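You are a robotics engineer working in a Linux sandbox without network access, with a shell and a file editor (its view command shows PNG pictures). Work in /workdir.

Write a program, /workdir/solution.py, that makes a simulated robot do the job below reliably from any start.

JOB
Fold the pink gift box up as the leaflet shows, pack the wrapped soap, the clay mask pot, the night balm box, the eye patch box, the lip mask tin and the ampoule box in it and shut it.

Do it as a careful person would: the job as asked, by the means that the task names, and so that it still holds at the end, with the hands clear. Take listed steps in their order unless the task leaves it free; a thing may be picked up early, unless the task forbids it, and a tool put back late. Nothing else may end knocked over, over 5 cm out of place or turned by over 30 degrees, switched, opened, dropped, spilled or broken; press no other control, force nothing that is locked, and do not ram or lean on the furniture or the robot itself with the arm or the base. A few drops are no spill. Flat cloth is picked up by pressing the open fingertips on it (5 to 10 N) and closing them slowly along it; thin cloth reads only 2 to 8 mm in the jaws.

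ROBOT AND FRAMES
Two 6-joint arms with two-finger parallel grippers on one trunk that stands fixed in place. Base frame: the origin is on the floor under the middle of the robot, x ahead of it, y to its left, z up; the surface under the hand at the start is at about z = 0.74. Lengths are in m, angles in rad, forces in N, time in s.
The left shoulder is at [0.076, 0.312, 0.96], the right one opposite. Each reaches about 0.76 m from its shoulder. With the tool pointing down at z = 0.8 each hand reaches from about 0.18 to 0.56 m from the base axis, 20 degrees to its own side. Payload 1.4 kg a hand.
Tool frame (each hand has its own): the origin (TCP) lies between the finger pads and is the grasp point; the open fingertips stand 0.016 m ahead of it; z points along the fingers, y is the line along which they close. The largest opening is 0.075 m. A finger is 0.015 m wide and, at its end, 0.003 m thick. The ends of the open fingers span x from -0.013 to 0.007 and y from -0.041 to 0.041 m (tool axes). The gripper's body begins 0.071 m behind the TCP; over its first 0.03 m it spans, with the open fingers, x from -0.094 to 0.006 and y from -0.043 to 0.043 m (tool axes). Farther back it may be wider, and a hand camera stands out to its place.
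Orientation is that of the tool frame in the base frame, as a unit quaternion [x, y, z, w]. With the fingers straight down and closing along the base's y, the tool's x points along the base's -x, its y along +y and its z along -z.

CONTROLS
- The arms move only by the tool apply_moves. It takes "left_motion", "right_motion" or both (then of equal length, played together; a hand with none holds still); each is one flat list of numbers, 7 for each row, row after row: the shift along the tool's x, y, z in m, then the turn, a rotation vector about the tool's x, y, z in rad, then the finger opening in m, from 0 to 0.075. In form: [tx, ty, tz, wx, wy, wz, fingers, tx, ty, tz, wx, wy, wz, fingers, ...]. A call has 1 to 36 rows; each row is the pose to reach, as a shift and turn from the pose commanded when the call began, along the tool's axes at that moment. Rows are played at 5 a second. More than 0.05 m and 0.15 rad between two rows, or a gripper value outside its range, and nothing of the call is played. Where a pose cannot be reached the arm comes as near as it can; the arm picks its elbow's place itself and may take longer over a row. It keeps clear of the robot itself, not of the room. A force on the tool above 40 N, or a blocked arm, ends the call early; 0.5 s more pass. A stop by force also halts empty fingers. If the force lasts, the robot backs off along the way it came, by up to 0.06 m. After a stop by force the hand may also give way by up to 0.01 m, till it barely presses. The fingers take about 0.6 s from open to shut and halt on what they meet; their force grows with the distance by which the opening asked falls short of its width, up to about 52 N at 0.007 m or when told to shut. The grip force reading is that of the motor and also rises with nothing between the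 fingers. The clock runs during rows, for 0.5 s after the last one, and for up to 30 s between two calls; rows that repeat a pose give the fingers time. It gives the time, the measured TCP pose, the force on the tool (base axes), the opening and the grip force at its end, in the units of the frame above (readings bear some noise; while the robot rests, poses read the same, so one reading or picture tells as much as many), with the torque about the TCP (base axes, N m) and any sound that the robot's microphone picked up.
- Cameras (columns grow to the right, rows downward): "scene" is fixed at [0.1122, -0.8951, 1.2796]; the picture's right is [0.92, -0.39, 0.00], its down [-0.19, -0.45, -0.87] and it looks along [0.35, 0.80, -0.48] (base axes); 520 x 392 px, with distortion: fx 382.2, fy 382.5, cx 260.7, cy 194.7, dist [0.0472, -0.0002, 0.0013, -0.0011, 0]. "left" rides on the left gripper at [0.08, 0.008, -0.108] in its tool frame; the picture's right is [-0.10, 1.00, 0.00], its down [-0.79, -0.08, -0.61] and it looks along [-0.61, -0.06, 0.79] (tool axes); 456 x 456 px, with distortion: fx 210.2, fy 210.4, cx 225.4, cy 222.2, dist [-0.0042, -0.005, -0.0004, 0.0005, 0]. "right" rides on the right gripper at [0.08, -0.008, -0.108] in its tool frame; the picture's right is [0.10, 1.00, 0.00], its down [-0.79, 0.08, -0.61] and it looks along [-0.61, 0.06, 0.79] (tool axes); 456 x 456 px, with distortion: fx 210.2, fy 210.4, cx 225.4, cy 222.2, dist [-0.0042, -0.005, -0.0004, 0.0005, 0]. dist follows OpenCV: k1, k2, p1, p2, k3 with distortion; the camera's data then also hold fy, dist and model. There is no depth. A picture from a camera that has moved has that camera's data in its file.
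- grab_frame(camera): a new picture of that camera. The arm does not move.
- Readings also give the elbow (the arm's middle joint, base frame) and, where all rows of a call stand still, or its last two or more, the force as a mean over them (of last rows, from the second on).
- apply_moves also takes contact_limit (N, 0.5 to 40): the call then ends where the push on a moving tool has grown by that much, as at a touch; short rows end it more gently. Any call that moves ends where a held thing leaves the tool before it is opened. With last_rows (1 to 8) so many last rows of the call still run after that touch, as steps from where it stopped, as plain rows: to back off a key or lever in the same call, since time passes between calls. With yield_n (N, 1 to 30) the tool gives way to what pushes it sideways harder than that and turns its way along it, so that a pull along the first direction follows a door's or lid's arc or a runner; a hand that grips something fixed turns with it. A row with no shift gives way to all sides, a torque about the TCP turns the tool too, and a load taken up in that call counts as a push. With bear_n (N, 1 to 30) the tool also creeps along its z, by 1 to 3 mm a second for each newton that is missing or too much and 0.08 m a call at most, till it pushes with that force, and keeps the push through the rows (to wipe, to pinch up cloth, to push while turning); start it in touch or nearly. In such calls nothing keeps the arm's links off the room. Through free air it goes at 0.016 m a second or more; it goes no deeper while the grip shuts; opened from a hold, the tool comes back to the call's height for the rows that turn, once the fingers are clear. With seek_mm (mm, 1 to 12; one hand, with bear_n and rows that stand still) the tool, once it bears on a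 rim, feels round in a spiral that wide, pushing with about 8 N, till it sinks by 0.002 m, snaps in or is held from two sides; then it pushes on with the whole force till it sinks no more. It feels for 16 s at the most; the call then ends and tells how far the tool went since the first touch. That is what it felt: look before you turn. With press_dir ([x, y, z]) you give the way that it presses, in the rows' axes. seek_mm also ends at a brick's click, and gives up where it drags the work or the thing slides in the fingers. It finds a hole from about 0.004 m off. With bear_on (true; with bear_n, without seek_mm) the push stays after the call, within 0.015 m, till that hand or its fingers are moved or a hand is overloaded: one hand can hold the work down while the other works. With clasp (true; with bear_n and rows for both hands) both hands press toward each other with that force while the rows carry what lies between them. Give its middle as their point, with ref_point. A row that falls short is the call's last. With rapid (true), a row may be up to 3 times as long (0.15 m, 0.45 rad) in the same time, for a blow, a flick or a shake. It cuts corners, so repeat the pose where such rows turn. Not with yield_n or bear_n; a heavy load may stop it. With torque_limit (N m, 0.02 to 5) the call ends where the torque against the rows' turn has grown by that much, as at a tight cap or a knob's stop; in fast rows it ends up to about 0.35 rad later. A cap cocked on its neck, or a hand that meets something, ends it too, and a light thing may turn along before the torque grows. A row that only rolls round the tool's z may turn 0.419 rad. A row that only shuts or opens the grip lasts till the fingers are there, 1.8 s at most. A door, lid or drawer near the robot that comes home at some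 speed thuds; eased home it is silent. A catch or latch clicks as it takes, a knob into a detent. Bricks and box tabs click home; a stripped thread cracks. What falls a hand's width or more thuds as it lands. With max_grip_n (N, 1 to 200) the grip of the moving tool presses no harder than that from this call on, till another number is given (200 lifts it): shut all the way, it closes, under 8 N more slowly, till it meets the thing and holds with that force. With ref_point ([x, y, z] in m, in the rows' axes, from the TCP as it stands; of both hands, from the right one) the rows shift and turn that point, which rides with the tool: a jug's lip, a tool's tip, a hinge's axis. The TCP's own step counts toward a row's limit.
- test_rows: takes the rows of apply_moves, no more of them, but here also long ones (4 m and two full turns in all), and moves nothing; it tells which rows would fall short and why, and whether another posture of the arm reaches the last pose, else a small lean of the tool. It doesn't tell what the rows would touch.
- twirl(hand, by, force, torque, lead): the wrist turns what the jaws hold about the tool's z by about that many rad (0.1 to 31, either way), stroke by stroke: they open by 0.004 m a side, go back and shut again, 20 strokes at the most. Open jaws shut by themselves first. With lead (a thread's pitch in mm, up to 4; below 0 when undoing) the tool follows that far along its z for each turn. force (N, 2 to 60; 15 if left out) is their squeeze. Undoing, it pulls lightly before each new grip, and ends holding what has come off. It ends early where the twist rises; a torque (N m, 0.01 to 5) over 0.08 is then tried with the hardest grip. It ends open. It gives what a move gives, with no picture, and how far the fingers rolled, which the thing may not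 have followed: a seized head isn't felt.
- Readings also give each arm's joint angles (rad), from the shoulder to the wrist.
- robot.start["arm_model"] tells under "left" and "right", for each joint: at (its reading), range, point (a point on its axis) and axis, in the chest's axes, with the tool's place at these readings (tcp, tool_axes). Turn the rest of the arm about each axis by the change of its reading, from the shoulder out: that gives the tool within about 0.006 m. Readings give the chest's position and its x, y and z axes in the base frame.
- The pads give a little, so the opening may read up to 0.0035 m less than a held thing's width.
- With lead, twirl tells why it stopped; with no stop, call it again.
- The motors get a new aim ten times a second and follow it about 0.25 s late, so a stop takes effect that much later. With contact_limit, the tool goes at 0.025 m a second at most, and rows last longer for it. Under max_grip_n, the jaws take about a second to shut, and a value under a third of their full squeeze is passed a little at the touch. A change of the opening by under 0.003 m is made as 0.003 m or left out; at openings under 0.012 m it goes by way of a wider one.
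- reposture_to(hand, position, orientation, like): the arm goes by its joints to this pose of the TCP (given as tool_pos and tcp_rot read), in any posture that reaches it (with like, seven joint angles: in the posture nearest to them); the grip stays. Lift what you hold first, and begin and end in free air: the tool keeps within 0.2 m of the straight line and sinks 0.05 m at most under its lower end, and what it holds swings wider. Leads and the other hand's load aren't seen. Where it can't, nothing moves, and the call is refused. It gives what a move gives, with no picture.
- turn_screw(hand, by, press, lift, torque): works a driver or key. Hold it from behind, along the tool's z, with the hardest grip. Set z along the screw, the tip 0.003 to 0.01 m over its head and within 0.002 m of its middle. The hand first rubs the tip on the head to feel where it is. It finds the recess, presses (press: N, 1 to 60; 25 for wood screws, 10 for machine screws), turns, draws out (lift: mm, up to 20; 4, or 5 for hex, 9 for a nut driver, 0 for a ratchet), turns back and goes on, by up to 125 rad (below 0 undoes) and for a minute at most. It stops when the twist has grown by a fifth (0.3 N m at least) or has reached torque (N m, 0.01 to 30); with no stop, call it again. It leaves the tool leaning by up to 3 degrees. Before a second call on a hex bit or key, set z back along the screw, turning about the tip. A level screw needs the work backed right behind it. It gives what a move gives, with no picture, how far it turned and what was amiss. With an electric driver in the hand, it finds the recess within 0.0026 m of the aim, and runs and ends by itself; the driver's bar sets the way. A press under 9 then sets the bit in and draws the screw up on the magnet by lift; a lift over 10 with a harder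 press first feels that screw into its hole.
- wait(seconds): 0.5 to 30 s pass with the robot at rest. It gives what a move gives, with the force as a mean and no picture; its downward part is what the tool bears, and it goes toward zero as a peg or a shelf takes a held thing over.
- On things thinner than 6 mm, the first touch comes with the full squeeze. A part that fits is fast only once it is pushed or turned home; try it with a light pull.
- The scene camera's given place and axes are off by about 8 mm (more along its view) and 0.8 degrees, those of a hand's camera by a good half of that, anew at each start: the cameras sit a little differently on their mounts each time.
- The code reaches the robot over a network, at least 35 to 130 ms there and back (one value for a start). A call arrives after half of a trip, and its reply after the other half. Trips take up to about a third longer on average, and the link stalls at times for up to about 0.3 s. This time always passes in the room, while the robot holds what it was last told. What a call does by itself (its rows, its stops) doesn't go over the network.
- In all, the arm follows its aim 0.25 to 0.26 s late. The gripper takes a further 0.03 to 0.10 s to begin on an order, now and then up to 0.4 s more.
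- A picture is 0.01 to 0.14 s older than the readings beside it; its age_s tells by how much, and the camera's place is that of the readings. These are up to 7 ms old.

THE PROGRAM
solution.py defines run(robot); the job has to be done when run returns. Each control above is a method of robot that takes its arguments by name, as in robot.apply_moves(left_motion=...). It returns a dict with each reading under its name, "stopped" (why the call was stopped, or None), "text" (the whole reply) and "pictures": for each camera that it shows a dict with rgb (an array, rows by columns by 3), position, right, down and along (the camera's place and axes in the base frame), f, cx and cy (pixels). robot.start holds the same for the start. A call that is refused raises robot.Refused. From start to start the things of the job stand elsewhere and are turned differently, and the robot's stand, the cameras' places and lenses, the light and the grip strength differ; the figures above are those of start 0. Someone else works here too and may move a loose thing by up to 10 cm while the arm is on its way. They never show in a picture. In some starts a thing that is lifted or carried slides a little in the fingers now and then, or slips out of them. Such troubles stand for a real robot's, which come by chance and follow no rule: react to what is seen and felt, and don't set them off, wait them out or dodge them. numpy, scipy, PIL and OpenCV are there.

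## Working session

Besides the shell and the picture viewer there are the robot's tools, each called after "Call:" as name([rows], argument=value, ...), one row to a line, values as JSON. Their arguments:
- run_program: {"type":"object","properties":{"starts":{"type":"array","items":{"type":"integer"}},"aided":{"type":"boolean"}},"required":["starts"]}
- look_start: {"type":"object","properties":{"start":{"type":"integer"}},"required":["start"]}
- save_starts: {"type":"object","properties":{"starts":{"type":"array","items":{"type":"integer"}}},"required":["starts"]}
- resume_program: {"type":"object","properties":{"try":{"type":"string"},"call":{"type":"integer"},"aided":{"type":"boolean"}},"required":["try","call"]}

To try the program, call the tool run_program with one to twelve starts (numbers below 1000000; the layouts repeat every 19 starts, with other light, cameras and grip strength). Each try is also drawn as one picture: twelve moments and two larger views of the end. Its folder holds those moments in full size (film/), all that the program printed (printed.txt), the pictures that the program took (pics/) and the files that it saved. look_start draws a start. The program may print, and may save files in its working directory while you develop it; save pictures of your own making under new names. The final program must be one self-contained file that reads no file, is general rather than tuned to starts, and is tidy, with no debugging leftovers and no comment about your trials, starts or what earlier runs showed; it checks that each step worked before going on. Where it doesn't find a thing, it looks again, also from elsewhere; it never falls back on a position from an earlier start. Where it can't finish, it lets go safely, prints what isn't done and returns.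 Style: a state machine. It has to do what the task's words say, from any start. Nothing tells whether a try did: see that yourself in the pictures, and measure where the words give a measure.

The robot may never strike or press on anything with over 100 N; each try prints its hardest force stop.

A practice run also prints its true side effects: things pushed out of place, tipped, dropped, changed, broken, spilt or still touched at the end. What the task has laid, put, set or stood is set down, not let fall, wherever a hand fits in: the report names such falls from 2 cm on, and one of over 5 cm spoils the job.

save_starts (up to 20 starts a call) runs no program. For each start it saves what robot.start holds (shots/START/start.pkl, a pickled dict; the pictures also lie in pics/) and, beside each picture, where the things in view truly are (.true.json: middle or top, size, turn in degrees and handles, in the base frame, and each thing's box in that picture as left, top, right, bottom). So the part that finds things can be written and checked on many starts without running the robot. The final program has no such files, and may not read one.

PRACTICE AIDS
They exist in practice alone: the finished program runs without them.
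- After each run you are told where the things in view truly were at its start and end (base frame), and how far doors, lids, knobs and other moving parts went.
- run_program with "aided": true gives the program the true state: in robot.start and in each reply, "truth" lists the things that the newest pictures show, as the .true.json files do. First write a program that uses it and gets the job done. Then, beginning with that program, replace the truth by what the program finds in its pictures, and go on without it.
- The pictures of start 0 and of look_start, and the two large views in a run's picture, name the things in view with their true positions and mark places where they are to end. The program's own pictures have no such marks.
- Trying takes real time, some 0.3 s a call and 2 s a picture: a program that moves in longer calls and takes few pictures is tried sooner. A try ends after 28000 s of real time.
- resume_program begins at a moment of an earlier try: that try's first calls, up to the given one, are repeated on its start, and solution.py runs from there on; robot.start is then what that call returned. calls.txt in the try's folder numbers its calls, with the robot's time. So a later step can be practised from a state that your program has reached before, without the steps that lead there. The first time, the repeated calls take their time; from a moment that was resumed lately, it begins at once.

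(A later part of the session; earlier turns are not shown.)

Call:
run_program(starts=[89,90,92,93,94,95,96,97,98,99,100,101], aided=false)

```text
start 89: the program ran to its end; ended at 1527 s after 972 calls; force stops 0; side effects: none; picture: runs/089_start89/film.png
truly, at the start (base frame, m): pink gift box middle [0.437, -0.239, 0.741], turned 166.0 degrees; wrapped soap middle [0.506, 0.166, 0.755], turned -93.0 degrees; pink gift box inside top [0.436, -0.24, 0.742], turned 166.0 degrees; clay mask pot middle [0.509, 0.076, 0.755], turned -76.0 degrees; night balm box middle [0.589, 0.079, 0.755], turned -94.0 degrees; eye patch box middle [0.426, 0.163, 0.754], turned -84.0 degrees; lip mask tin middle [0.429, 0.073, 0.753], turned -97.0 degrees; ampoule box middle [0.586, 0.169, 0.753], turned -85.0 degrees; pink gift box right front ear middle [0.343, -0.111, 0.741], turned to -0.0 degrees (shut 90.0, open 0.0); pink gift box right side middle [0.318, -0.209, 0.741], turned to 0.0 degrees (shut 90.0, open 0.0); pink gift box front wall middle [0.461, -0.141, 0.741], turned to -0.0 degrees (shut 90.0, open 0.0); pink gift box wall top middle [0.468, -0.114, 0.741], turned to -0.0 degrees (shut 90.0, open 0.0); pink gift box inner wall middle [0.475, -0.087, 0.741], turned to -0.0 degrees (shut 90.0, open 0.0); pink gift box right back ear middle [0.294, -0.306, 0.741], turned to 0.0 degrees (shut 90.0, open 0.0); pink gift box back wall middle [0.412, -0.337, 0.741], turned to -0.0 degrees (shut 90.0, open 0.0); pink gift box left front ear middle [0.579, -0.17, 0.741], turned to -0.0 degrees (shut 90.0, open 0.0)
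truly, at the end (base frame, m): pink gift box middle [0.359, -0.082, 0.741], turned 173.0 degrees; pink gift box right back ear middle [0.282, -0.146, 0.767], turned to 89.9 degrees (shut 90.0, open 0.0); pink gift box back wall middle [0.35, -0.157, 0.767], turned to 87.9 degrees (shut 90.0, open 0.0); pink gift box lid middle [0.358, -0.088, 0.792], turned to 93.2 degrees (shut 90.0, open 0.0); pink gift box right lid wing middle [0.27, -0.074, 0.772], turned to 99.0 degrees (shut 90.0, open 0.0); pink gift box right side middle [0.263, -0.071, 0.767], turned to 89.5 degrees (shut 90.0, open 0.0); pink gift box left side middle [0.453, -0.093, 0.767], turned to 91.5 degrees (shut 90.0, open 0.0); pink gift box wall top middle [0.367, -0.01, 0.793], turned to 87.6 degrees (shut 90.0, open 0.0); goods tray middle [0.508, 0.121, 0.747], turned -88.0 degrees; pink gift box lid flap middle [0.366, -0.016, 0.768], turned to 86.7 degrees (shut 90.0, open 0.0); pink gift box inner wall middle [0.367, -0.013, 0.768], turned to 91.6 degrees (shut 90.0, open 0.0); pink gift box front wall middle [0.367, -0.008, 0.767], turned to 89.5 degrees (shut 90.0, open 0.0)
truly, parts that move: pink gift box right front ear turns from 90 (shut) to 0 (open) degrees: -0 at the start, -39.2 to 141.4 on the way, 89.6 at the end; pink gift box right side turns from 90 (shut) to 0 (open) degrees: 0 at the start, 0 to 156.8 on the way, 89.5 at the end; pink gift box front wall turns from 90 (shut) to 0 (open) degrees: -0 at the start, -2.3 to 92.5 on the way, 89.5 at the end; pink gift box wall top turns from 90 (shut) to 0 (open) degrees: -0 at the start, -0.3 to 89.3 on the way, 87.6 at the end; pink gift box inner wall turns from 90 (shut) to 0 (open) degrees: -0 at the start, -0.2 to 156.5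 on the way, 91.6 at the end; pink gift box right back ear turns from 90 (shut) to 0 (open) degrees: 0 at the start, -39.6 to 172 on the way, 89.9 at the end; pink gift box back wall turns from 90 (shut) to 0 (open) degrees: -0 at the start, -1.1 to 90.5 on the way, 87.9 at the end; pink gift box left front ear turns from 90 (shut) to 0 (open) degrees: -0 at the start, -23.3 to 144.1 on the way, 89.6 at the end
The box is packed and shut.

start 90: the program ran to its end; ended at 1614 s after 1018 calls; force stops 1, the hardest at 40 N; side effects: none; picture: runs/089_start90/film.png
truly, at the start (base frame, m): pink gift box middle [0.397, -0.091, 0.741], turned -179.0 degrees; wrapped soap middle [0.524, 0.278, 0.755], turned -104.0 degrees; pink gift box inside top [0.397, -0.092, 0.742], turned -179.0 degrees; clay mask pot middle [0.51, 0.189, 0.755], turned -87.0 degrees; night balm box middle [0.589, 0.177, 0.755], turned -105.0 degrees; eye patch box middle [0.445, 0.29, 0.754], turned -95.0 degrees; lip mask tin middle [0.431, 0.201, 0.753], turned -108.0 degrees; ampoule box middle [0.603, 0.266, 0.753], turned -96.0 degrees; pink gift box right front ear middle [0.273, 0.008, 0.741], turned to -0.0 degrees (shut 90.0, open 0.0); pink gift box right side middle [0.275, -0.093, 0.741], turned to 0.0 degrees (shut 90.0, open 0.0); pink gift box front wall middle [0.395, 0.01, 0.741], turned to -0.0 degrees (shut 90.0, open 0.0); pink gift box wall top middle [0.394, 0.038, 0.741], turned to -0.0 degrees (shut 90.0, open 0.0); pink gift box inner wall middle [0.393, 0.066, 0.741], turned to -0.0 degrees (shut 90.0, open 0.0); pink gift box right back ear middle [0.278, -0.193, 0.741], turned to 0.0 degrees (shut 90.0, open 0.0); pink gift box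 back wall middle [0.399, -0.191, 0.741], turned to -0.0 degrees (shut 90.0, open 0.0); pink gift box left front ear middle [0.516, 0.014, 0.741], turned to -0.0 degrees (shut 90.0, open 0.0)
truly, at the end (base frame, m): pink gift box middle [0.403, -0.062, 0.741], turned 167.0 degrees; pink gift box back wall middle [0.386, -0.135, 0.767], turned to 89.4 degrees (shut 90.0, open 0.0); goods tray middle [0.517, 0.234, 0.747], turned -99.0 degrees; pink gift box lid middle [0.402, -0.066, 0.79], turned to 93.1 degrees (shut 90.0, open 0.0); pink gift box right lid wing middle [0.315, -0.043, 0.77], turned to 97.2 degrees (shut 90.0, open 0.0); pink gift box right side middle [0.31, -0.04, 0.767], turned to 91.5 degrees (shut 90.0, open 0.0); pink gift box left side middle [0.497, -0.085, 0.767], turned to 89.4 degrees (shut 90.0, open 0.0); pink gift box wall top middle [0.42, 0.008, 0.793], turned to 86.3 degrees (shut 90.0, open 0.0); pink gift box front wall middle [0.421, 0.011, 0.767], turned to 89.5 degrees (shut 90.0, open 0.0); pink gift box inner wall middle [0.419, 0.006, 0.768], turned to 92.8 degrees (shut 90.0, open 0.0); pink gift box lid flap middle [0.419, 0.003, 0.765], turned to 87.0 degrees (shut 90.0, open 0.0)
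truly, parts that move: pink gift box right front ear turns from 90 (shut) to 0 (open) degrees: -0 at the start, -52.4 to 144.7 on the way, 89.6 at the end; pink gift box right side turns from 90 (shut) to 0 (open) degrees: 0 at the start, 0 to 160.5 on the way, 91.5 at the end; pink gift box front wall turns from 90 (shut) to 0 (open) degrees: -0 at the start, -1.9 to 91.9 on the way, 89.5 at the end; pink gift box wall top turns from 90 (shut) to 0 (open) degrees: -0 at the start, -1.9 to 88.4 on the way, 86.3 at the end; pink gift box inner wall turns from 90 (shut) to 0 (open) degrees: -0 at the start, -0 to 156.5 on the way, 92.8 at the end; pink gift box right back ear turns from 90 (shut) to 0 (open) degrees: 0 at the start, -52.9 to 172 on the way, 90 at the end; pink gift box back wall turns from 90 (shut) to 0 (open) degrees: -0 at the start, -0.6 to 90.5 on the way, 89.4 at the end; pink gift box left front ear turns from 90 (shut) to 0 (open) degrees: -0 at the start, -20.3 to 146.1 on the way, 89.6 at the end
raise the sides: the right hand was stopped: stopped in row 6 (right hand): the force on the tool passed its limit at 40 N (the readings are from after the stop); the commanded pose is now the measured one
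fold the lid's wings and flap: the right hand was stopped: out of reach
The box is packed and shut.

start 92: the program ran to its end; ended at 1623 s after 1028 calls; force stops 0; side effects: none; picture: runs/089_start92/film.png
truly, at the start (base frame, m): pink gift box middle [0.386, -0.267, 0.741], turned 159.0 degrees; wrapped soap middle [0.506, 0.116, 0.755], turned -90.0 degrees; pink gift box inside top [0.386, -0.268, 0.742], turned 159.0 degrees; clay mask pot middle [0.513, 0.026, 0.755], turned -73.0 degrees; night balm box middle [0.593, 0.032, 0.755], turned -91.0 degrees; eye patch box middle [0.426, 0.109, 0.754], turned -81.0 degrees; lip mask tin middle [0.434, 0.019, 0.753], turned -94.0 degrees; ampoule box middle [0.586, 0.122, 0.753], turned -82.0 degrees; pink gift box right front ear middle [0.309, -0.129, 0.741], turned to -0.0 degrees (shut 90.0, open 0.0); pink gift box right side middle [0.272, -0.223, 0.741], turned to -0.0 degrees (shut 90.0, open 0.0); pink gift box front wall middle [0.422, -0.173, 0.741], turned to -0.0 degrees (shut 90.0, open 0.0); pink gift box wall top middle [0.432, -0.147, 0.741], turned to -0.0 degrees (shut 90.0, open 0.0); pink gift box inner wall middle [0.442, -0.121, 0.741], turned to -0.0 degrees (shut 90.0, open 0.0); pink gift box right back ear middle [0.237, -0.317, 0.741], turned to 0.0 degrees (shut 90.0, open 0.0); pink gift box back wall middle [0.35, -0.361, 0.741], turned to -0.0 degrees (shut 90.0, open 0.0); pink gift box left front ear middle [0.536, -0.216, 0.741], turned to -0.0 degrees (shut 90.0, open 0.0)
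truly, at the end (base frame, m): pink gift box middle [0.378, -0.121, 0.741], turned 179.0 degrees; pink gift box back wall middle [0.377, -0.196, 0.767], turned to 88.9 degrees (shut 90.0, open 0.0); pink gift box right lid wing middle [0.289, -0.121, 0.77], turned to 99.5 degrees (shut 90.0, open 0.0); pink gift box right side middle [0.282, -0.119, 0.767], turned to 89.5 degrees (shut 90.0, open 0.0); pink gift box lid middle [0.378, -0.126, 0.79], turned to 93.6 degrees (shut 90.0, open 0.0); pink gift box left side middle [0.474, -0.123, 0.767], turned to 90.4 degrees (shut 90.0, open 0.0); pink gift box wall top middle [0.38, -0.048, 0.793], turned to 88.2 degrees (shut 90.0, open 0.0); pink gift box lid flap middle [0.38, -0.054, 0.765], turned to 86.5 degrees (shut 90.0, open 0.0); pink gift box inner wall middle [0.38, -0.051, 0.768], turned to 91.0 degrees (shut 90.0, open 0.0); pink gift box front wall middle [0.38, -0.046, 0.767], turned to 89.5 degrees (shut 90.0, open 0.0); goods tray middle [0.509, 0.069, 0.747], turned -85.0 degrees
truly, parts that move: pink gift box right front ear turns from 90 (shut) to 0 (open) degrees: -0 at the start, -38.4 to 143.6 on the way, 89.6 at the end; pink gift box right side turns from 90 (shut) to 0 (open) degrees: -0 at the start, -0 to 156.6 on the way, 89.5 at the end; pink gift box front wall turns from 90 (shut) to 0 (open) degrees: -0 at the start, -1.2 to 91.9 on the way, 89.5 at the end; pink gift box wall top turns from 90 (shut) to 0 (open) degrees: -0 at the start, -2 to 90 on the way, 88.2 at the end; pink gift box inner wall turns from 90 (shut) to 0 (open) degrees: -0 at the start, -0.1 to 156.4 on the way, 91 at the end; pink gift box right back ear turns from 90 (shut) to 0 (open) degrees: 0 at the start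, -38.7 to 172 on the way, 89.5 at the end; pink gift box back wall turns from 90 (shut) to 0 (open) degrees: -0 at the start, -0.9 to 90.5 on the way, 88.9 at the end; pink gift box left front ear turns from 90 (shut) to 0 (open) degrees: -0 at the start, -28.3 to 144.3 on the way, 89.6 at the end
fold the lid's wings and flap: the right hand was stopped: out of reach
pack the goods: the right hand was stopped: stopped in row 5 (right hand): the held thing left the tool; the commanded pose is now the measured one
The box is packed and shut.

start 93: the program ran to its end; ended at 1680 s after 1058 calls; force stops 2, the hardest at 44 N; side effects: none; picture: runs/089_start93/film.png
truly, at the start (base frame, m): pink gift box middle [0.413, -0.183, 0.741], turned 180.0 degrees; wrapped soap middle [0.522, 0.223, 0.755], turned -92.0 degrees; pink gift box inside top [0.413, -0.184, 0.742], turned 180.0 degrees; clay mask pot middle [0.528, 0.133, 0.755], turned -75.0 degrees; night balm box middle [0.608, 0.138, 0.755], turned -93.0 degrees; eye patch box middle [0.442, 0.218, 0.754], turned -83.0 degrees; lip mask tin middle [0.448, 0.128, 0.753], turned -96.0 degrees; ampoule box middle [0.602, 0.228, 0.753], turned -84.0 degrees; pink gift box right front ear middle [0.291, -0.081, 0.741], turned to -0.0 degrees (shut 90.0, open 0.0); pink gift box right side middle [0.291, -0.182, 0.741], turned to 0.0 degrees (shut 90.0, open 0.0); pink gift box front wall middle [0.413, -0.082, 0.741], turned to -0.0 degrees (shut 90.0, open 0.0); pink gift box wall top middle [0.413, -0.053, 0.741], turned to -0.0 degrees (shut 90.0, open 0.0); pink gift box inner wall middle [0.413, -0.025, 0.741], turned to 0.0 degrees (shut 90.0, open 0.0); pink gift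 box right back ear middle [0.291, -0.282, 0.741], turned to 0.0 degrees (shut 90.0, open 0.0); pink gift box back wall middle [0.413, -0.283, 0.741], turned to -0.0 degrees (shut 90.0, open 0.0); pink gift box left front ear middle [0.535, -0.081, 0.741], turned to -0.0 degrees (shut 90.0, open 0.0)
truly, at the end (base frame, m): pink gift box middle [0.324, -0.039, 0.741], turned -178.0 degrees; clay mask pot middle [0.27, -0.013, 0.753], turned -59.0 degrees; night balm box middle [0.376, -0.012, 0.753], turned -178.0 degrees; lip mask tin middle [0.325, -0.01, 0.751], turned -34.0 degrees; pink gift box right back ear middle [0.258, -0.114, 0.767], turned to 91.0 degrees (shut 90.0, open 0.0); pink gift box back wall middle [0.327, -0.115, 0.767], turned to 88.0 degrees (shut 90.0, open 0.0); pink gift box lid middle [0.324, -0.045, 0.79], turned to 94.4 degrees (shut 90.0, open 0.0); pink gift box right lid wing middle [0.233, -0.045, 0.77], turned to 96.3 degrees (shut 90.0, open 0.0); pink gift box right side middle [0.228, -0.043, 0.767], turned to 90.0 degrees (shut 90.0, open 0.0); pink gift box wall top middle [0.321, 0.033, 0.793], turned to 87.2 degrees (shut 90.0, open 0.0); goods tray middle [0.525, 0.178, 0.747], turned -87.0 degrees; pink gift box front wall middle [0.321, 0.035, 0.767], turned to 89.5 degrees (shut 90.0, open 0.0); pink gift box inner wall middle [0.321, 0.03, 0.768], turned to 92.0 degrees (shut 90.0, open 0.0); pink gift box lid flap middle [0.321, 0.027, 0.765], turned to 85.6 degrees (shut 90.0, open 0.0); pink gift box left side middle [0.419, -0.036, 0.767], turned to 91.5 degrees (shut 90.0, open 0.0)
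truly, parts that move: pink gift box right front ear turns from 90 (shut) to 0 (open) degrees: -0 at the start, -35.5 to 144.8 on the way, 89.6 at the end; pink gift box right side turns from 90 (shut) to 0 (open) degrees: 0 at the start, 0 to 155.7 on the way, 90 at the end; pink gift box front wall turns from 90 (shut) to 0 (open) degrees: -0 at the start, -1.7 to 90.6 on the way, 89.5 at the end; pink gift box wall top turns from 90 (shut) to 0 (open) degrees: -0 at the start, -2.1 to 89.1 on the way, 87.2 at the end; pink gift box inner wall turns from 90 (shut) to 0 (open) degrees: 0 at the start, -0.2 to 156.5 on the way, 92 at the end; pink gift box right back ear turns from 90 (shut) to 0 (open) degrees: 0 at the start, -35.8 to 172 on the way, 91 at the end; pink gift box back wall turns from 90 (shut) to 0 (open) degrees: -0 at the start, -0.8 to 90.5 on the way, 88 at the end; pink gift box left front ear turns from 90 (shut) to 0 (open) degrees: -0 at the start, -24.2 to 145.7 on the way, 89.6 at the end
fold the lid's wings and flap: the right hand was stopped: stopped in row 6 (right hand): the force on the tool passed its limit at 40 N (the readings are from after the stop); the commanded pose is now the measured one
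fold the lid's wings and flap: the right hand was stopped: stopped in row 8 (right hand): the force on the tool passed its limit at 44 N (the readings are from after the stop); the commanded pose is now the measured one
The box is packed and shut.

start 94: the program ran to its end; ended at 1712 s after 1095 calls; force stops 0; side effects: none; picture: runs/089_start94/film.png
truly, at the start (base frame, m): pink gift box middle [0.317, -0.258, 0.741], turned -176.0 degrees; wrapped soap middle [0.478, 0.129, 0.755], turned -105.0 degrees; pink gift box inside top [0.317, -0.259, 0.742], turned -176.0 degrees; clay mask pot middle [0.462, 0.04, 0.755], turned -88.0 degrees; night balm box middle [0.541, 0.027, 0.755], turned -106.0 degrees; eye patch box middle [0.399, 0.143, 0.754], turned -96.0 degrees; lip mask tin middle [0.384, 0.054, 0.753], turned -109.0 degrees; ampoule box middle [0.557, 0.115, 0.753], turned -97.0 degrees; pink gift box inner wall middle [0.307, -0.101, 0.741], turned to -0.0 degrees (shut 90.0, open 0.0); pink gift box wall top middle [0.309, -0.129, 0.741], turned to -0.0 degrees (shut 90.0, open 0.0); pink gift box front wall middle [0.311, -0.158, 0.741], turned to -0.0 degrees (shut 90.0, open 0.0); pink gift box right front ear middle [0.189, -0.165, 0.741], turned to -0.0 degrees (shut 90.0, open 0.0); goods tray middle [0.47, 0.085, 0.747], turned -100.0 degrees; pink gift box left front ear middle [0.432, -0.149, 0.741], turned to -0.0 degrees (shut 90.0, open 0.0); pink gift box right side middle [0.195, -0.266, 0.741], turned to -0.0 degrees (shut 90.0, open 0.0); pink gift box left side middle [0.439, -0.25, 0.741], turned to 0.0 degrees (shut 90.0, open 0.0)
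truly, at the end (base frame, m): pink gift box middle [0.373, -0.112, 0.741], turned 176.0 degrees; pink gift box right back ear middle [0.3, -0.18, 0.767], turned to 90.3 degrees (shut 90.0, open 0.0); pink gift box back wall middle [0.368, -0.188, 0.767], turned to 87.9 degrees (shut 90.0, open 0.0); pink gift box lid middle [0.373, -0.118, 0.79], turned to 94.5 degrees (shut 90.0, open 0.0); pink gift box right lid wing middle [0.284, -0.109, 0.77], turned to 99.1 degrees (shut 90.0, open 0.0); pink gift box right side middle [0.277, -0.106, 0.767], turned to 89.7 degrees (shut 90.0, open 0.0); pink gift box left side middle [0.468, -0.118, 0.767], turned to 91.4 degrees (shut 90.0, open 0.0); pink gift box wall top middle [0.378, -0.04, 0.793], turned to 94.7 degrees (shut 90.0, open 0.0); pink gift box lid flap middle [0.377, -0.046, 0.765], turned to 85.3 degrees (shut 90.0, open 0.0); pink gift box inner wall middle [0.377, -0.043, 0.767], turned to 84.4 degrees (shut 90.0, open 0.0); pink gift box front wall middle [0.378, -0.038, 0.767], turned to 89.5 degrees (shut 90.0, open 0.0); goods tray middle [0.47, 0.085, 0.747], turned -100.0 degrees
truly, parts that move: pink gift box inner wall turns from 90 (shut) to 0 (open) degrees: -0 at the start, -0 to 156.5 on the way, 84.4 at the end; pink gift box wall top turns from 90 (shut) to 0 (open) degrees: -0 at the start, -1.6 to 96.6 on the way, 94.7 at the end; pink gift box front wall turns from 90 (shut) to 0 (open) degrees: -0 at the start, -1.2 to 91.5 on the way, 89.5 at the end; pink gift box right front ear turns from 90 (shut) to 0 (open) degrees: -0 at the start, -49.9 to 143.7 on the way, 89.6 at the end; pink gift box left front ear turns from 90 (shut) to 0 (open) degrees: -0 at the start, -33.7 to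 144.6 on the way, 89.6 at the end; pink gift box right side turns from 90 (shut) to 0 (open) degrees: -0 at the start, -0 to 156.5 on the way, 89.7 at the end; pink gift box left side turns from 90 (shut) to 0 (open) degrees: 0 at the start, 0 to 155.4 on the way, 91.4 at the end; pink gift box back wall turns from 90 (shut) to 0 (open) degrees: -0 at the start, -1.5 to 90.6 on the way, 87.9 at the end
The box is packed and shut.

start 95: the program ran to its end; ended at 1514 s after 967 calls; force stops 0; side effects: none; picture: runs/089_start95/film.png
truly, at the start (base frame, m): pink gift box middle [0.423, -0.202, 0.741], turned -176.0 degrees; wrapped soap middle [0.517, 0.177, 0.755], turned -103.0 degrees; pink gift box inside top [0.423, -0.203, 0.742], turned -176.0 degrees; clay mask pot middle [0.505, 0.088, 0.755], turned -86.0 degrees; night balm box middle [0.585, 0.077, 0.755], turned -104.0 degrees; eye patch box middle [0.438, 0.188, 0.754], turned -94.0 degrees; lip mask tin middle [0.426, 0.099, 0.753], turned -107.0 degrees; ampoule box middle [0.597, 0.166, 0.753], turned -95.0 degrees; pink gift box right front ear middle [0.294, -0.11, 0.741], turned to -0.0 degrees (shut 90.0, open 0.0); pink gift box right side middle [0.301, -0.211, 0.741], turned to 0.0 degrees (shut 90.0, open 0.0); pink gift box front wall middle [0.416, -0.101, 0.741], turned to -0.0 degrees (shut 90.0, open 0.0); pink gift box wall top middle [0.414, -0.073, 0.741], turned to -0.0 degrees (shut 90.0, open 0.0); pink gift box inner wall middle [0.411, -0.045, 0.741], turned to -0.0 degrees (shut 90.0, open 0.0); pink gift box right back ear middle [0.309, -0.31, 0.741], turned to 0.0 degrees (shut 90.0, open 0.0); pink gift box back wall middle [0.43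, -0.302, 0.741], turned to -0.0 degrees (shut 90.0, open 0.0); goods tray middle [0.511, 0.132, 0.747], turned -98.0 degrees
truly, at the end (base frame, m): pink gift box middle [0.433, -0.09, 0.741], turned 173.0 degrees; clay mask pot middle [0.385, -0.058, 0.753], turned -20.0 degrees; pink gift box back wall middle [0.425, -0.165, 0.767], turned to 87.9 degrees (shut 90.0, open 0.0); pink gift box right lid wing middle [0.342, -0.082, 0.771], turned to 92.1 degrees (shut 90.0, open 0.0); pink gift box right side middle [0.338, -0.079, 0.767], turned to 90.4 degrees (shut 90.0, open 0.0); pink gift box lid middle [0.433, -0.095, 0.792], turned to 93.3 degrees (shut 90.0, open 0.0); goods tray middle [0.512, 0.132, 0.747], turned -98.0 degrees; pink gift box left side middle [0.528, -0.101, 0.767], turned to 90.7 degrees (shut 90.0, open 0.0); pink gift box wall top middle [0.442, -0.018, 0.793], turned to 93.8 degrees (shut 90.0, open 0.0); pink gift box lid flap middle [0.441, -0.024, 0.768], turned to 86.6 degrees (shut 90.0, open 0.0); pink gift box inner wall middle [0.441, -0.021, 0.767], turned to 85.4 degrees (shut 90.0, open 0.0); pink gift box front wall middle [0.442, -0.016, 0.767], turned to 89.5 degrees (shut 90.0, open 0.0)
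truly, parts that move: pink gift box right front ear turns from 90 (shut) to 0 (open) degrees: -0 at the start, -47.9 to 147 on the way, 89.6 at the end; pink gift box right side turns from 90 (shut) to 0 (open) degrees: 0 at the start, 0 to 159.2 on the way, 90.4 at the end; pink gift box front wall turns from 90 (shut) to 0 (open) degrees: -0 at the start, -1 to 90.5 on the way, 89.5 at the end; pink gift box wall top turns from 90 (shut) to 0 (open) degrees: -0 at the start, -2 to 95.7 on the way, 93.8 at the end; pink gift box inner wall turns from 90 (shut) to 0 (open) degrees: -0 at the start, -0 to 156.4 on the way, 85.4 at the end; pink gift box right back ear turns from 90 (shut) to 0 (open) degrees: 0 at the start, -48.3 to 172 on the way, 91.5 at the end; pink gift box back wall turns from 90 (shut) to 0 (open) degrees: -0 at the start, -1.8 to 90.5 on the way, 87.9 at the end; pink gift box left side turns from 90 (shut) to 0 (open) degrees: 0 at the start, 0 to 153.9 on the way, 90.7 at the end
The box is packed and shut.

start 96: the program ran to its end; ended at 1632 s after 1042 calls; force stops 0; side effects: none; picture: runs/089_start96/film.png
truly, at the start (base frame, m): pink gift box middle [0.417, -0.141, 0.741], turned -180.0 degrees; wrapped soap middle [0.556, 0.213, 0.755], turned -93.0 degrees; pink gift box inside top [0.417, -0.142, 0.742], turned -180.0 degrees; clay mask pot middle [0.559, 0.123, 0.755], turned -76.0 degrees; night balm box middle [0.639, 0.126, 0.755], turned -94.0 degrees; eye patch box middle [0.476, 0.21, 0.754], turned -84.0 degrees; lip mask tin middle [0.479, 0.12, 0.753], turned -97.0 degrees; ampoule box middle [0.636, 0.216, 0.753], turned -85.0 degrees; pink gift box right front ear middle [0.294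, -0.041, 0.741], turned to -0.0 degrees (shut 90.0, open 0.0); pink gift box right side middle [0.295, -0.142, 0.741], turned to -0.0 degrees (shut 90.0, open 0.0); pink gift box front wall middle [0.416, -0.04, 0.741], turned to -0.0 degrees (shut 90.0, open 0.0); pink gift box wall top middle [0.416, -0.012, 0.741], turned to -0.0 degrees (shut 90.0, open 0.0); pink gift box inner wall middle [0.416, 0.016, 0.741], turned to -0.0 degrees (shut 90.0, open 0.0); pink gift box right back ear middle [0.296, -0.242, 0.741], turned to 0.0 degrees (shut 90.0, open 0.0); pink gift box back wall middle [0.418, -0.242, 0.741], turned to -0.0 degrees (shut 90.0, open 0.0); pink gift box left front ear middle [0.538, -0.039, 0.741], turned to -0.0 degrees (shut 90.0, open 0.0)
truly, at the end (base frame, m): pink gift box middle [0.378, -0.044, 0.741], turned -170.0 degrees; clay mask pot middle [0.318, -0.025, 0.753], turned 76.0 degrees; night balm box middle [0.425, -0.002, 0.753], turned -169.0 degrees; lip mask tin middle [0.372, -0.015, 0.751], turned -116.0 degrees; pink gift box back wall middle [0.391, -0.118, 0.767], turned to 87.9 degrees (shut 90.0, open 0.0); pink gift box right lid wing middle [0.289, -0.063, 0.77], turned to 94.4 degrees (shut 90.0, open 0.0); pink gift box right side middle [0.284, -0.061, 0.767], turned to 91.3 degrees (shut 90.0, open 0.0); pink gift box lid middle [0.379, -0.049, 0.79], turned to 94.6 degrees (shut 90.0, open 0.0); pink gift box wall top middle [0.365, 0.027, 0.793], turned to 85.2 degrees (shut 90.0, open 0.0); pink gift box front wall middle [0.364, 0.03, 0.767], turned to 89.5 degrees (shut 90.0, open 0.0); pink gift box inner wall middle [0.365, 0.025, 0.768], turned to 93.9 degrees (shut 90.0, open 0.0); pink gift box lid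 flap middle [0.366, 0.021, 0.765], turned to 85.3 degrees (shut 90.0, open 0.0); goods tray middle [0.558, 0.167, 0.747], turned -88.0 degrees; pink gift box left side middle [0.472, -0.027, 0.767], turned to 90.6 degrees (shut 90.0, open 0.0)
truly, parts that move: pink gift box right front ear turns from 90 (shut) to 0 (open) degrees: -0 at the start, -73.6 to 146.3 on the way, 89.6 at the end; pink gift box right side turns from 90 (shut) to 0 (open) degrees: -0 at the start, -0 to 165.5 on the way, 91.3 at the end; pink gift box front wall turns from 90 (shut) to 0 (open) degrees: -0 at the start, -3.4 to 91.3 on the way, 89.5 at the end; pink gift box wall top turns from 90 (shut) to 0 (open) degrees: -0 at the start, -1.9 to 87.4 on the way, 85.2 at the end; pink gift box inner wall turns from 90 (shut) to 0 (open) degrees: -0 at the start, -0.5 to 156.5 on the way, 93.9 at the end; pink gift box right back ear turns from 90 (shut) to 0 (open) degrees: 0 at the start, -74.6 to 172 on the way, 90.9 at the end; pink gift box back wall turns from 90 (shut) to 0 (open) degrees: -0 at the start, -1.3 to 90.6 on the way, 87.9 at the end; pink gift box left front ear turns from 90 (shut) to 0 (open) degrees: -0 at the start, -23.6 to 145.8 on the way, 89.6 at the end
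pack the goods: the left hand was stopped: stopped in row 5 (left hand): the held thing left the tool; the commanded pose is now the measured one
The box is packed and shut.

start 97: the program ran to its end; ended at 2072 s after 1314 calls; force stops 0; side effects: gift tray was pushed out of place; picture: runs/089_start97/film.png
truly, at the start (base frame, m): pink gift box middle [0.385, -0.135, 0.741], turned 151.0 degrees; wrapped soap middle [0.51, 0.266, 0.755], turned -89.0 degrees; pink gift box inside top [0.384, -0.136, 0.742], turned 151.0 degrees; clay mask pot middle [0.519, 0.176, 0.755], turned -72.0 degrees; night balm box middle [0.598, 0.184, 0.755], turned -90.0 degrees; eye patch box middle [0.43, 0.258, 0.754], turned -80.0 degrees; lip mask tin middle [0.439, 0.168, 0.753], turned -93.0 degrees; ampoule box middle [0.59, 0.274, 0.753], turned -81.0 degrees; pink gift box right side middle [0.278, -0.076, 0.741], turned to 0.0 degrees (shut 90.0, open 0.0); pink gift box right front ear middle [0.327, 0.013, 0.741], turned to -0.0 degrees (shut 90.0, open 0.0); pink gift box right back ear middle [0.23, -0.164, 0.741], turned to 0.0 degrees (shut 90.0, open 0.0); pink gift box front wall middle [0.433, -0.047, 0.741], turned to -0.0 degrees (shut 90.0, open 0.0); pink gift box wall top middle [0.447, -0.022, 0.741], turned to -0.0 degrees (shut 90.0, open 0.0); pink gift box back wall middle [0.336, -0.223, 0.741], turned to -0.0 degrees (shut 90.0, open 0.0); pink gift box inner wall middle [0.46, 0.003, 0.741], turned to -0.0 degrees (shut 90.0, open 0.0); goods tray middle [0.514, 0.221, 0.747], turned -84.0 degrees
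truly, at the end (base frame, m): pink gift box back wall middle [0.385, -0.171, 0.767], turned to 87.4 degrees (shut 90.0, open 0.0); pink gift box right lid wing middle [0.29, -0.099, 0.781], turned to 89.6 degrees (shut 90.0, open 0.0); pink gift box right side middle [0.287, -0.098, 0.767], turned to 91.5 degrees (shut 90.0, open 0.0); pink gift box lid middle [0.383, -0.101, 0.801], turned to 86.0 degrees (shut 90.0, open 0.0); goods tray middle [0.566, 0.295, 0.747], turned -115.0 degrees; pink gift box lid flap middle [0.38, -0.029, 0.787], turned to 92.1 degrees (shut 90.0, open 0.0); pink gift box wall top middle [0.38, -0.023, 0.793], turned to 86.2 degrees (shut 90.0, open 0.0); pink gift box front wall middle [0.38, -0.02, 0.767], turned to 89.5 degrees (shut 90.0, open 0.0)
truly, parts that move: pink gift box right side turns from 90 (shut) to 0 (open) degrees: 0 at the start, 0 to 159.1 on the way, 91.5 at the end; pink gift box right front ear turns from 90 (shut) to 0 (open) degrees: -0 at the start, -47.1 to 142.2 on the way, 89.6 at the end; pink gift box right back ear turns from 90 (shut) to 0 (open) degrees: 0 at the start, -47.5 to 172 on the way, 91.9 at the end; pink gift box front wall turns from 90 (shut) to 0 (open) degrees: -0 at the start, -1.1 to 92.7 on the way, 89.5 at the end; pink gift box wall top turns from 90 (shut) to 0 (open) degrees: -0 at the start, -0.3 to 88.4 on the way, 86.2 at the end; pink gift box back wall turns from 90 (shut) to 0 (open) degrees: -0 at the start, -1.1 to 90.9 on the way, 87.4 at the end; pink gift box inner wall turns from 90 (shut) to 0 (open) degrees: -0 at the start, -0.2 to 156.4 on the way, 93 at the end; pink gift box left side turns from 90 (shut) to 0 (open) degrees: -0 at the start, -0 to 153.3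 on the way, 89.6 at the end
fold the front wall over: the left hand was stopped: out of reach
shut the lid: the lid doesn't come down
shut the lid: the box isn't seen as expected
shut the lid: there is no room for the next stroke
shut the lid: the box isn't where it was
shut the lid: the box isn't where it was
shut the lid: something holds the lid up
shut the lid: something holds the lid up
Not done: shut the lid.

start 98: the program ran to its end; ended at 1482 s after 948 calls; force stops 0; side effects: none; picture: runs/089_start98/film.png
truly, at the start (base frame, m): pink gift box middle [0.382, -0.294, 0.741], turned -160.0 degrees; wrapped soap middle [0.455, 0.121, 0.755], turned -90.0 degrees; pink gift box inside top [0.382, -0.295, 0.742], turned -160.0 degrees; clay mask pot middle [0.463, 0.031, 0.755], turned -73.0 degrees; night balm box middle [0.542, 0.038, 0.755], turned -91.0 degrees; eye patch box middle [0.375, 0.114, 0.754], turned -81.0 degrees; lip mask tin middle [0.383, 0.025, 0.753], turned -94.0 degrees; ampoule box middle [0.535, 0.128, 0.753], turned -82.0 degrees; pink gift box inner wall middle [0.329, -0.146, 0.741], turned to -0.0 degrees (shut 90.0, open 0.0); pink gift box wall top middle [0.339, -0.172, 0.741], turned to -0.0 degrees (shut 90.0, open 0.0); pink gift box front wall middle [0.348, -0.199, 0.741], turned to -0.0 degrees (shut 90.0, open 0.0); pink gift box right front ear middle [0.233, -0.239, 0.741], turned to -0.0 degrees (shut 90.0, open 0.0); pink gift box left front ear middle [0.462, -0.157, 0.741], turned to -0.0 degrees (shut 90.0, open 0.0); pink gift box right side middle [0.267, -0.335, 0.741], turned to 0.0 degrees (shut 90.0, open 0.0); pink gift box left side middle [0.497, -0.253, 0.741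], turned to 0.0 degrees (shut 90.0, open 0.0); goods tray middle [0.459, 0.076, 0.747], turned -85.0 degrees
truly, at the end (base frame, m): pink gift box middle [0.361, -0.121, 0.741], turned 178.0 degrees; pink gift box right back ear middle [0.29, -0.191, 0.767], turned to 89.5 degrees (shut 90.0, open 0.0); pink gift box back wall middle [0.359, -0.196, 0.767], turned to 87.8 degrees (shut 90.0, open 0.0); pink gift box lid middle [0.361, -0.126, 0.79], turned to 94.6 degrees (shut 90.0, open 0.0); pink gift box right lid wing middle [0.271, -0.121, 0.77], turned to 97.9 degrees (shut 90.0, open 0.0); pink gift box right side middle [0.265, -0.117, 0.767], turned to 89.6 degrees (shut 90.0, open 0.0); pink gift box left side middle [0.457, -0.124, 0.767], turned to 90.5 degrees (shut 90.0, open 0.0); pink gift box wall top middle [0.364, -0.048, 0.793], turned to 87.2 degrees (shut 90.0, open 0.0); pink gift box lid flap middle [0.363, -0.055, 0.765], turned to 85.2 degrees (shut 90.0, open 0.0); pink gift box inner wall middle [0.363, -0.051, 0.768], turned to 92.0 degrees (shut 90.0, open 0.0); pink gift box front wall middle [0.364, -0.046, 0.767], turned to 89.5 degrees (shut 90.0, open 0.0); goods tray middle [0.459, 0.076, 0.747], turned -85.0 degrees
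truly, parts that move: pink gift box inner wall turns from 90 (shut) to 0 (open) degrees: -0 at the start, -0 to 156.4 on the way, 92 at the end; pink gift box wall top turns from 90 (shut) to 0 (open) degrees: -0 at the start, -2 to 89 on the way, 87.2 at the end; pink gift box front wall turns from 90 (shut) to 0 (open) degrees: -0 at the start, -1.1 to 90.6 on the way, 89.5 at the end; pink gift box right front ear turns from 90 (shut) to 0 (open) degrees: -0 at the start, -34.6 to 142.9 on the way, 89.6 at the end; pink gift box left front ear turns from 90 (shut) to 0 (open) degrees: -0 at the start, -48.4 to 144.5 on the way, 89.6 at the end; pink gift box right side turns from 90 (shut) to 0 (open) degrees: 0 at the start, 0 to 155.6 on the way, 89.6 at the end; pink gift box left side turns from 90 (shut) to 0 (open) degrees: 0 at the start, 0 to 159.6 on the way, 90.5 at the end; pink gift box back wall turns from 90 (shut) to 0 (open) degrees: -0 at the start, -2 to 90.5 on the way, 87.8 at the end
The box is packed and shut.

start 99: the program ran to its end; ended at 1600 s after 1032 calls; force stops 1, the hardest at 51 N; side effects: none; picture: runs/089_start99/film.png
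truly, at the start (base frame, m): pink gift box middle [0.374, -0.272, 0.741], turned 165.0 degrees; wrapped soap middle [0.525, 0.121, 0.755], turned -101.0 degrees; pink gift box inside top [0.374, -0.273, 0.742], turned 165.0 degrees; clay mask pot middle [0.515, 0.032, 0.755], turned -84.0 degrees; night balm box middle [0.595, 0.023, 0.755], turned -102.0 degrees; eye patch box middle [0.445, 0.13, 0.754], turned -92.0 degrees; lip mask tin middle [0.436, 0.04, 0.753], turned -105.0 degrees; ampoule box middle [0.604, 0.112, 0.753], turned -93.0 degrees; pink gift box right front ear middle [0.284, -0.142, 0.741], turned to -0.0 degrees (shut 90.0, open 0.0); pink gift box right side middle [0.257, -0.239, 0.741], turned to -0.0 degrees (shut 90.0, open 0.0); pink gift box front wall middle [0.401, -0.175, 0.741], turned to -0.0 degrees (shut 90.0, open 0.0); pink gift box wall top middle [0.409, -0.147, 0.741], turned to -0.0 degrees (shut 90.0, open 0.0); pink gift box inner wall middle [0.416, -0.12, 0.741], turned to -0.0 degrees (shut 90.0, open 0.0); pink gift box right back ear middle [0.231, -0.336, 0.741], turned to 0.0 degrees (shut 90.0, open 0.0); pink gift box back wall middle [0.348, -0.369, 0.741], turned to -0.0 degrees (shut 90.0, open 0.0); pink gift box left front ear middle [0.519, -0.206, 0.741], turned to -0.0 degrees (shut 90.0, open 0.0)
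truly, at the end (base frame, m): pink gift box middle [0.444, -0.122, 0.741], turned 174.0 degrees; clay mask pot middle [0.395, -0.082, 0.753], turned -105.0 degrees; night balm box middle [0.502, -0.097, 0.753], turned 173.0 degrees; lip mask tin middle [0.45, -0.089, 0.751], turned 98.0 degrees; pink gift box back wall middle [0.436, -0.197, 0.767], turned to 87.9 degrees (shut 90.0, open 0.0); pink gift box right lid wing middle [0.355, -0.114, 0.771], turned to 98.2 degrees (shut 90.0, open 0.0); pink gift box right side middle [0.349, -0.111, 0.767], turned to 90.6 degrees (shut 90.0, open 0.0); pink gift box lid middle [0.443, -0.127, 0.791], turned to 93.7 degrees (shut 90.0, open 0.0); pink gift box wall top middle [0.452, -0.05, 0.793], turned to 88.8 degrees (shut 90.0, open 0.0); pink gift box left side middle [0.539, -0.132, 0.767], turned to 89.9 degrees (shut 90.0, open 0.0); pink gift box lid flap middle [0.451, -0.056, 0.767], turned to 86.2 degrees (shut 90.0, open 0.0); pink gift box inner wall middle [0.452, -0.052, 0.768], turned to 90.4 degrees (shut 90.0, open 0.0); pink gift box front wall middle [0.452, -0.047, 0.767], turned to 89.5 degrees (shut 90.0, open 0.0); goods tray middle [0.52, 0.076, 0.747], turned -96.0 degrees
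truly, parts that move: pink gift box right front ear turns from 90 (shut) to 0 (open) degrees: -0 at the start, -42.7 to 146.1 on the way, 89.6 at the end; pink gift box right side turns from 90 (shut) to 0 (open) degrees: -0 at the start, -0 to 157.8 on the way, 90.6 at the end; pink gift box front wall turns from 90 (shut) to 0 (open) degrees: -0 at the start, -1.7 to 91.4 on the way, 89.5 at the end; pink gift box wall top turns from 90 (shut) to 0 (open) degrees: -0 at the start, -1.9 to 90.5 on the way, 88.8 at the end; pink gift box inner wall turns from 90 (shut) to 0 (open) degrees: -0 at the start, -0.1 to 156.4 on the way, 90.4 at the end; pink gift box right back ear turns from 90 (shut) to 0 (open) degrees: 0 at the start, -43.1 to 172 on the way, 91.5 at the end; pink gift box back wall turns from 90 (shut) to 0 (open) degrees: -0 at the start, -2.3 to 90.5 on the way, 87.9 at the end; pink gift box left front ear turns from 90 (shut) to 0 (open) degrees: -0 at the start, -25.6 to 146.4 on the way, 89.6 at the end
fold the front wall over: the left hand was stopped: stopped in row 3 (left hand): the force on the tool passed its limit at 51 N (the readings are from after the stop); the commanded pose is now the measured one
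The box is packed and shut.

start 100: the program ran to its end; ended at 1648 s after 999 calls; force stops 0; side effects: none; picture: runs/089_start100/film.png
truly, at the start (base frame, m): pink gift box middle [0.446, -0.199, 0.741], turned 176.0 degrees; wrapped soap middle [0.505, 0.244, 0.755], turned -86.0 degrees; pink gift box inside top [0.446, -0.2, 0.742], turned 176.0 degrees; clay mask pot middle [0.52, 0.155, 0.755], turned -69.0 degrees; night balm box middle [0.599, 0.169, 0.755], turned -87.0 degrees; eye patch box middle [0.426, 0.231, 0.754], turned -77.0 degrees; lip mask tin middle [0.441, 0.142, 0.753], turned -90.0 degrees; ampoule box middle [0.584, 0.257, 0.753], turned -78.0 degrees; pink gift box right front ear middle [0.332, -0.089, 0.741], turned to -0.0 degrees (shut 90.0, open 0.0); pink gift box right side middle [0.324, -0.19, 0.741], turned to 0.0 degrees (shut 90.0, open 0.0); pink gift box wall top middle [0.456, -0.07, 0.741], turned to -0.0 degrees (shut 90.0, open 0.0); pink gift box front wall middle [0.453, -0.099, 0.741], turned to -0.0 degrees (shut 90.0, open 0.0); pink gift box inner wall middle [0.458, -0.042, 0.741], turned to -0.0 degrees (shut 90.0, open 0.0); goods tray middle [0.512, 0.2, 0.747], turned -81.0 degrees; pink gift box right back ear middle [0.317, -0.29, 0.741], turned to 0.0 degrees (shut 90.0, open 0.0); pink gift box back wall middle [0.438, -0.299, 0.741], turned to -0.0 degrees (shut 90.0, open 0.0)
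truly, at the end (base frame, m): pink gift box middle [0.345, -0.06, 0.741], turned -173.0 degrees; clay mask pot middle [0.29, -0.033, 0.753], turned -108.0 degrees; night balm box middle [0.397, -0.018, 0.753], turned -173.0 degrees; lip mask tin middle [0.342, -0.025, 0.751], turned -70.0 degrees; pink gift box right back ear middle [0.286, -0.139, 0.767], turned to 91.7 degrees (shut 90.0, open 0.0); pink gift box back wall middle [0.354, -0.135, 0.767], turned to 87.9 degrees (shut 90.0, open 0.0); pink gift box right lid wing middle [0.257, -0.073, 0.772], turned to 100.0 degrees (shut 90.0, open 0.0); pink gift box right side middle [0.25, -0.071, 0.767], turned to 89.5 degrees (shut 90.0, open 0.0); pink gift box lid middle [0.346, -0.066, 0.792], turned to 93.1 degrees (shut 90.0, open 0.0); goods tray middle [0.514, 0.199, 0.747], turned -81.0 degrees; pink gift box wall top middle [0.337, 0.012, 0.793], turned to 87.5 degrees (shut 90.0, open 0.0); pink gift box left side middle [0.44, -0.049, 0.767], turned to 91.5 degrees (shut 90.0, open 0.0); pink gift box front wall middle [0.337, 0.014, 0.767], turned to 89.5 degrees (shut 90.0, open 0.0); pink gift box inner wall middle [0.337, 0.009, 0.768], turned to 91.7 degrees (shut 90.0, open 0.0); pink gift box lid flap middle [0.338, 0.006, 0.768], turned to 86.8 degrees (shut 90.0, open 0.0)
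truly, parts that move: pink gift box right front ear turns from 90 (shut) to 0 (open) degrees: -0 at the start, -67.9 to 147.6 on the way, 89.6 at the end; pink gift box right side turns from 90 (shut) to 0 (open) degrees: 0 at the start, 0 to 164.4 on the way, 89.5 at the end; pink gift box wall top turns from 90 (shut) to 0 (open) degrees: -0 at the start, -0.2 to 89.4 on the way, 87.5 at the end; pink gift box front wall turns from 90 (shut) to 0 (open) degrees: -0 at the start, -1.8 to 90.9 on the way, 89.5 at the end; pink gift box inner wall turns from 90 (shut) to 0 (open) degrees: -0 at the start, -0.1 to 156.4 on the way, 91.7 at the end; pink gift box right back ear turns from 90 (shut) to 0 (open) degrees: 0 at the start, -68.8 to 172 on the way, 91.7 at the end; pink gift box back wall turns from 90 (shut) to 0 (open) degrees: -0 at the start, -1.4 to 90.6 on the way, 87.9 at the end; pink gift box left side turns from 90 (shut) to 0 (open) degrees: 0 at the start, 0 to 156.4 on the way, 91.5 at the end
fold the front wall over: the right hand was stopped: out of reach
The box is packed and shut.

start 101: the program ran to its end; ended at 1508 s after 976 calls; force stops 0; side effects: none; picture: runs/089_start101/film.png
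truly, at the start (base frame, m): pink gift box middle [0.356, -0.243, 0.741], turned -179.0 degrees; wrapped soap middle [0.463, 0.184, 0.755], turned -93.0 degrees; pink gift box inside top [0.356, -0.244, 0.742], turned -179.0 degrees; clay mask pot middle [0.465, 0.095, 0.755], turned -76.0 degrees; night balm box middle [0.545, 0.097, 0.755], turned -94.0 degrees; eye patch box middle [0.383, 0.182, 0.754], turned -84.0 degrees; lip mask tin middle [0.385, 0.092, 0.753], turned -97.0 degrees; ampoule box middle [0.543, 0.187, 0.753], turned -85.0 degrees; pink gift box front wall middle [0.355, -0.142, 0.741], turned to -0.0 degrees (shut 90.0, open 0.0); pink gift box wall top middle [0.355, -0.114, 0.741], turned to -0.0 degrees (shut 90.0, open 0.0); pink gift box inner wall middle [0.355, -0.086, 0.741], turned to -0.0 degrees (shut 90.0, open 0.0); pink gift box right front ear middle [0.233, -0.143, 0.741], turned to -0.0 degrees (shut 90.0, open 0.0); pink gift box right side middle [0.234, -0.244, 0.741], turned to 0.0 degrees (shut 90.0, open 0.0); pink gift box left front ear middle [0.477, -0.14, 0.741], turned to -0.0 degrees (shut 90.0, open 0.0); pink gift box left side middle [0.478, -0.242, 0.741], turned to 0.0 degrees (shut 90.0, open 0.0); pink gift box back wall middle [0.357, -0.344, 0.741], turned to -0.0 degrees (shut 90.0, open 0.0)
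truly, at the end (base frame, m): pink gift box right back ear middle [0.269, -0.18, 0.767], turned to 89.5 degrees (shut 90.0, open 0.0); pink gift box back wall middle [0.336, -0.167, 0.767], turned to 89.0 degrees (shut 90.0, open 0.0); pink gift box right lid wing middle [0.232, -0.116, 0.77], turned to 97.9 degrees (shut 90.0, open 0.0); pink gift box right side middle [0.225, -0.116, 0.767], turned to 89.4 degrees (shut 90.0, open 0.0); pink gift box lid middle [0.32, -0.098, 0.79], turned to 93.5 degrees (shut 90.0, open 0.0); goods tray middle [0.464, 0.14, 0.747], turned -88.0 degrees; pink gift box left side middle [0.412, -0.072, 0.767], turned to 90.4 degrees (shut 90.0, open 0.0); pink gift box wall top middle [0.302, -0.023, 0.793], turned to 90.4 degrees (shut 90.0, open 0.0); pink gift box lid flap middle [0.304, -0.029, 0.765], turned to 86.6 degrees (shut 90.0, open 0.0); pink gift box inner wall middle [0.303, -0.026, 0.767], turned to 88.8 degrees (shut 90.0, open 0.0); pink gift box front wall middle [0.302, -0.021, 0.767], turned to 89.5 degrees (shut 90.0, open 0.0); gift box leaflet middle [0.657, -0.226, 0.873], turned -89.0 degrees
truly, parts that move: pink gift box front wall turns from 90 (shut) to 0 (open) degrees: -0 at the start, -1.5 to 90.9 on the way, 89.5 at the end; pink gift box wall top turns from 90 (shut) to 0 (open) degrees: -0 at the start, -1.3 to 92.3 on the way, 90.4 at the end; pink gift box inner wall turns from 90 (shut) to 0 (open) degrees: -0 at the start, -0.1 to 156.5 on the way, 88.8 at the end; pink gift box right front ear turns from 90 (shut) to 0 (open) degrees: -0 at the start, -26.3 to 143.2 on the way, 89.6 at the end; pink gift box right side turns from 90 (shut) to 0 (open) degrees: 0 at the start, 0 to 152.5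 on the way, 89.4 at the end; pink gift box left front ear turns from 90 (shut) to 0 (open) degrees: -0 at the start, -42.1 to 147.5 on the way, 89.6 at the end; pink gift box left side turns from 90 (shut) to 0 (open) degrees: 0 at the start, 0 to 157.8 on the way, 90.4 at the end; pink gift box back wall turns from 90 (shut) to 0 (open) degrees: -0 at the start, -1.8 to 90.5 on the way, 89 at the end
The box is packed and shut.
```

```bash
cd /workdir; mkdir -p bak_089; cp dev/p*.py bak_089/; cp solution.py bak_089/solution_tidy.py; python3 /tmp/inside.py 089; cp /tmp/a.png /tmp/b.png; ls runs/089_start97 runs/089_start97/pics | tail -70; cat /tmp/tail.py
```

```text
866_scene.json
866_scene.png
868_right.json
868_right.png
869_scene.json
869_scene.png
882_right.json
882_right.png
883_scene.json
883_scene.png
885_right.json
885_right.png
886_scene.json
886_scene.png
900_right.json
900_right.png
901_scene.json
901_scene.png
909_right.json
909_right.png
910_scene.json
910_scene.png
921_right.json
921_right.png
922_scene.json
922_scene.png
938_right.json
938_right.png
939_scene.json
939_scene.png
941_scene.json
941_scene.png
943_left.json
943_left.png
945_scene.json
945_scene.png
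947_left.json
947_left.png
949_left.json
949_left.png
951_left.json
951_left.png
954_left.json
954_left.png
959_left.json
959_left.png
960_scene.json
960_scene.png
966_left.json
966_left.png
968_left.json
968_left.png
971_left.json
971_left.png
976_scene.json
976_scene.png
978_left.json
978_left.png
980_left.json
980_left.png
983_left.json
983_left.png
988_left.json
988_left.png
989_scene.json
989_scene.png
995_left.json
995_left.png
997_left.json
997_left.png
# usage: tail.py RUN from to [cols] [scale]: hand pictures of a tidy run
import glob,sys,numpy as np,cv2
R='/workdir/runs/'+sys.argv[1]; a,b=int(sys.argv[2]),int(sys.argv[3]); cols=int(sys.argv[4]) if len(sys.argv)>4 else 6; S=int(sys.argv[5]) if len(sys.argv)>5 else 260
cams=sys.argv[6] if len(sys.argv)>6 else 'left right'
fs=[f for f in sorted(glob.glob(R+'/pics/*.png'),key=lambda f:int(f.split('/')[-1].split('_')[0])) if a<=int(f.split('/')[-1].split('_')[0])<=b and f.split('_')[-1][:-4] in cams]
ims=[]
for f in fs:
    i=cv2.imread(f); i=(255*(i/255)**0.7).astype(np.uint8); i=cv2.resize(i,(S,S),interpolation=cv2.INTER_AREA); cv2.putText(i,f.split('/')[-1][:-4],(3,15),0,0.5,(0,255,255),1); ims.append(i)
while len(ims)%cols: ims.append(0*ims[0])
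cv2.imwrite('/tmp/a.png',np.vstack([np.hstack(ims[r:r+cols]) for r in range(0,len(ims),cols)])); print(len(fs))
```

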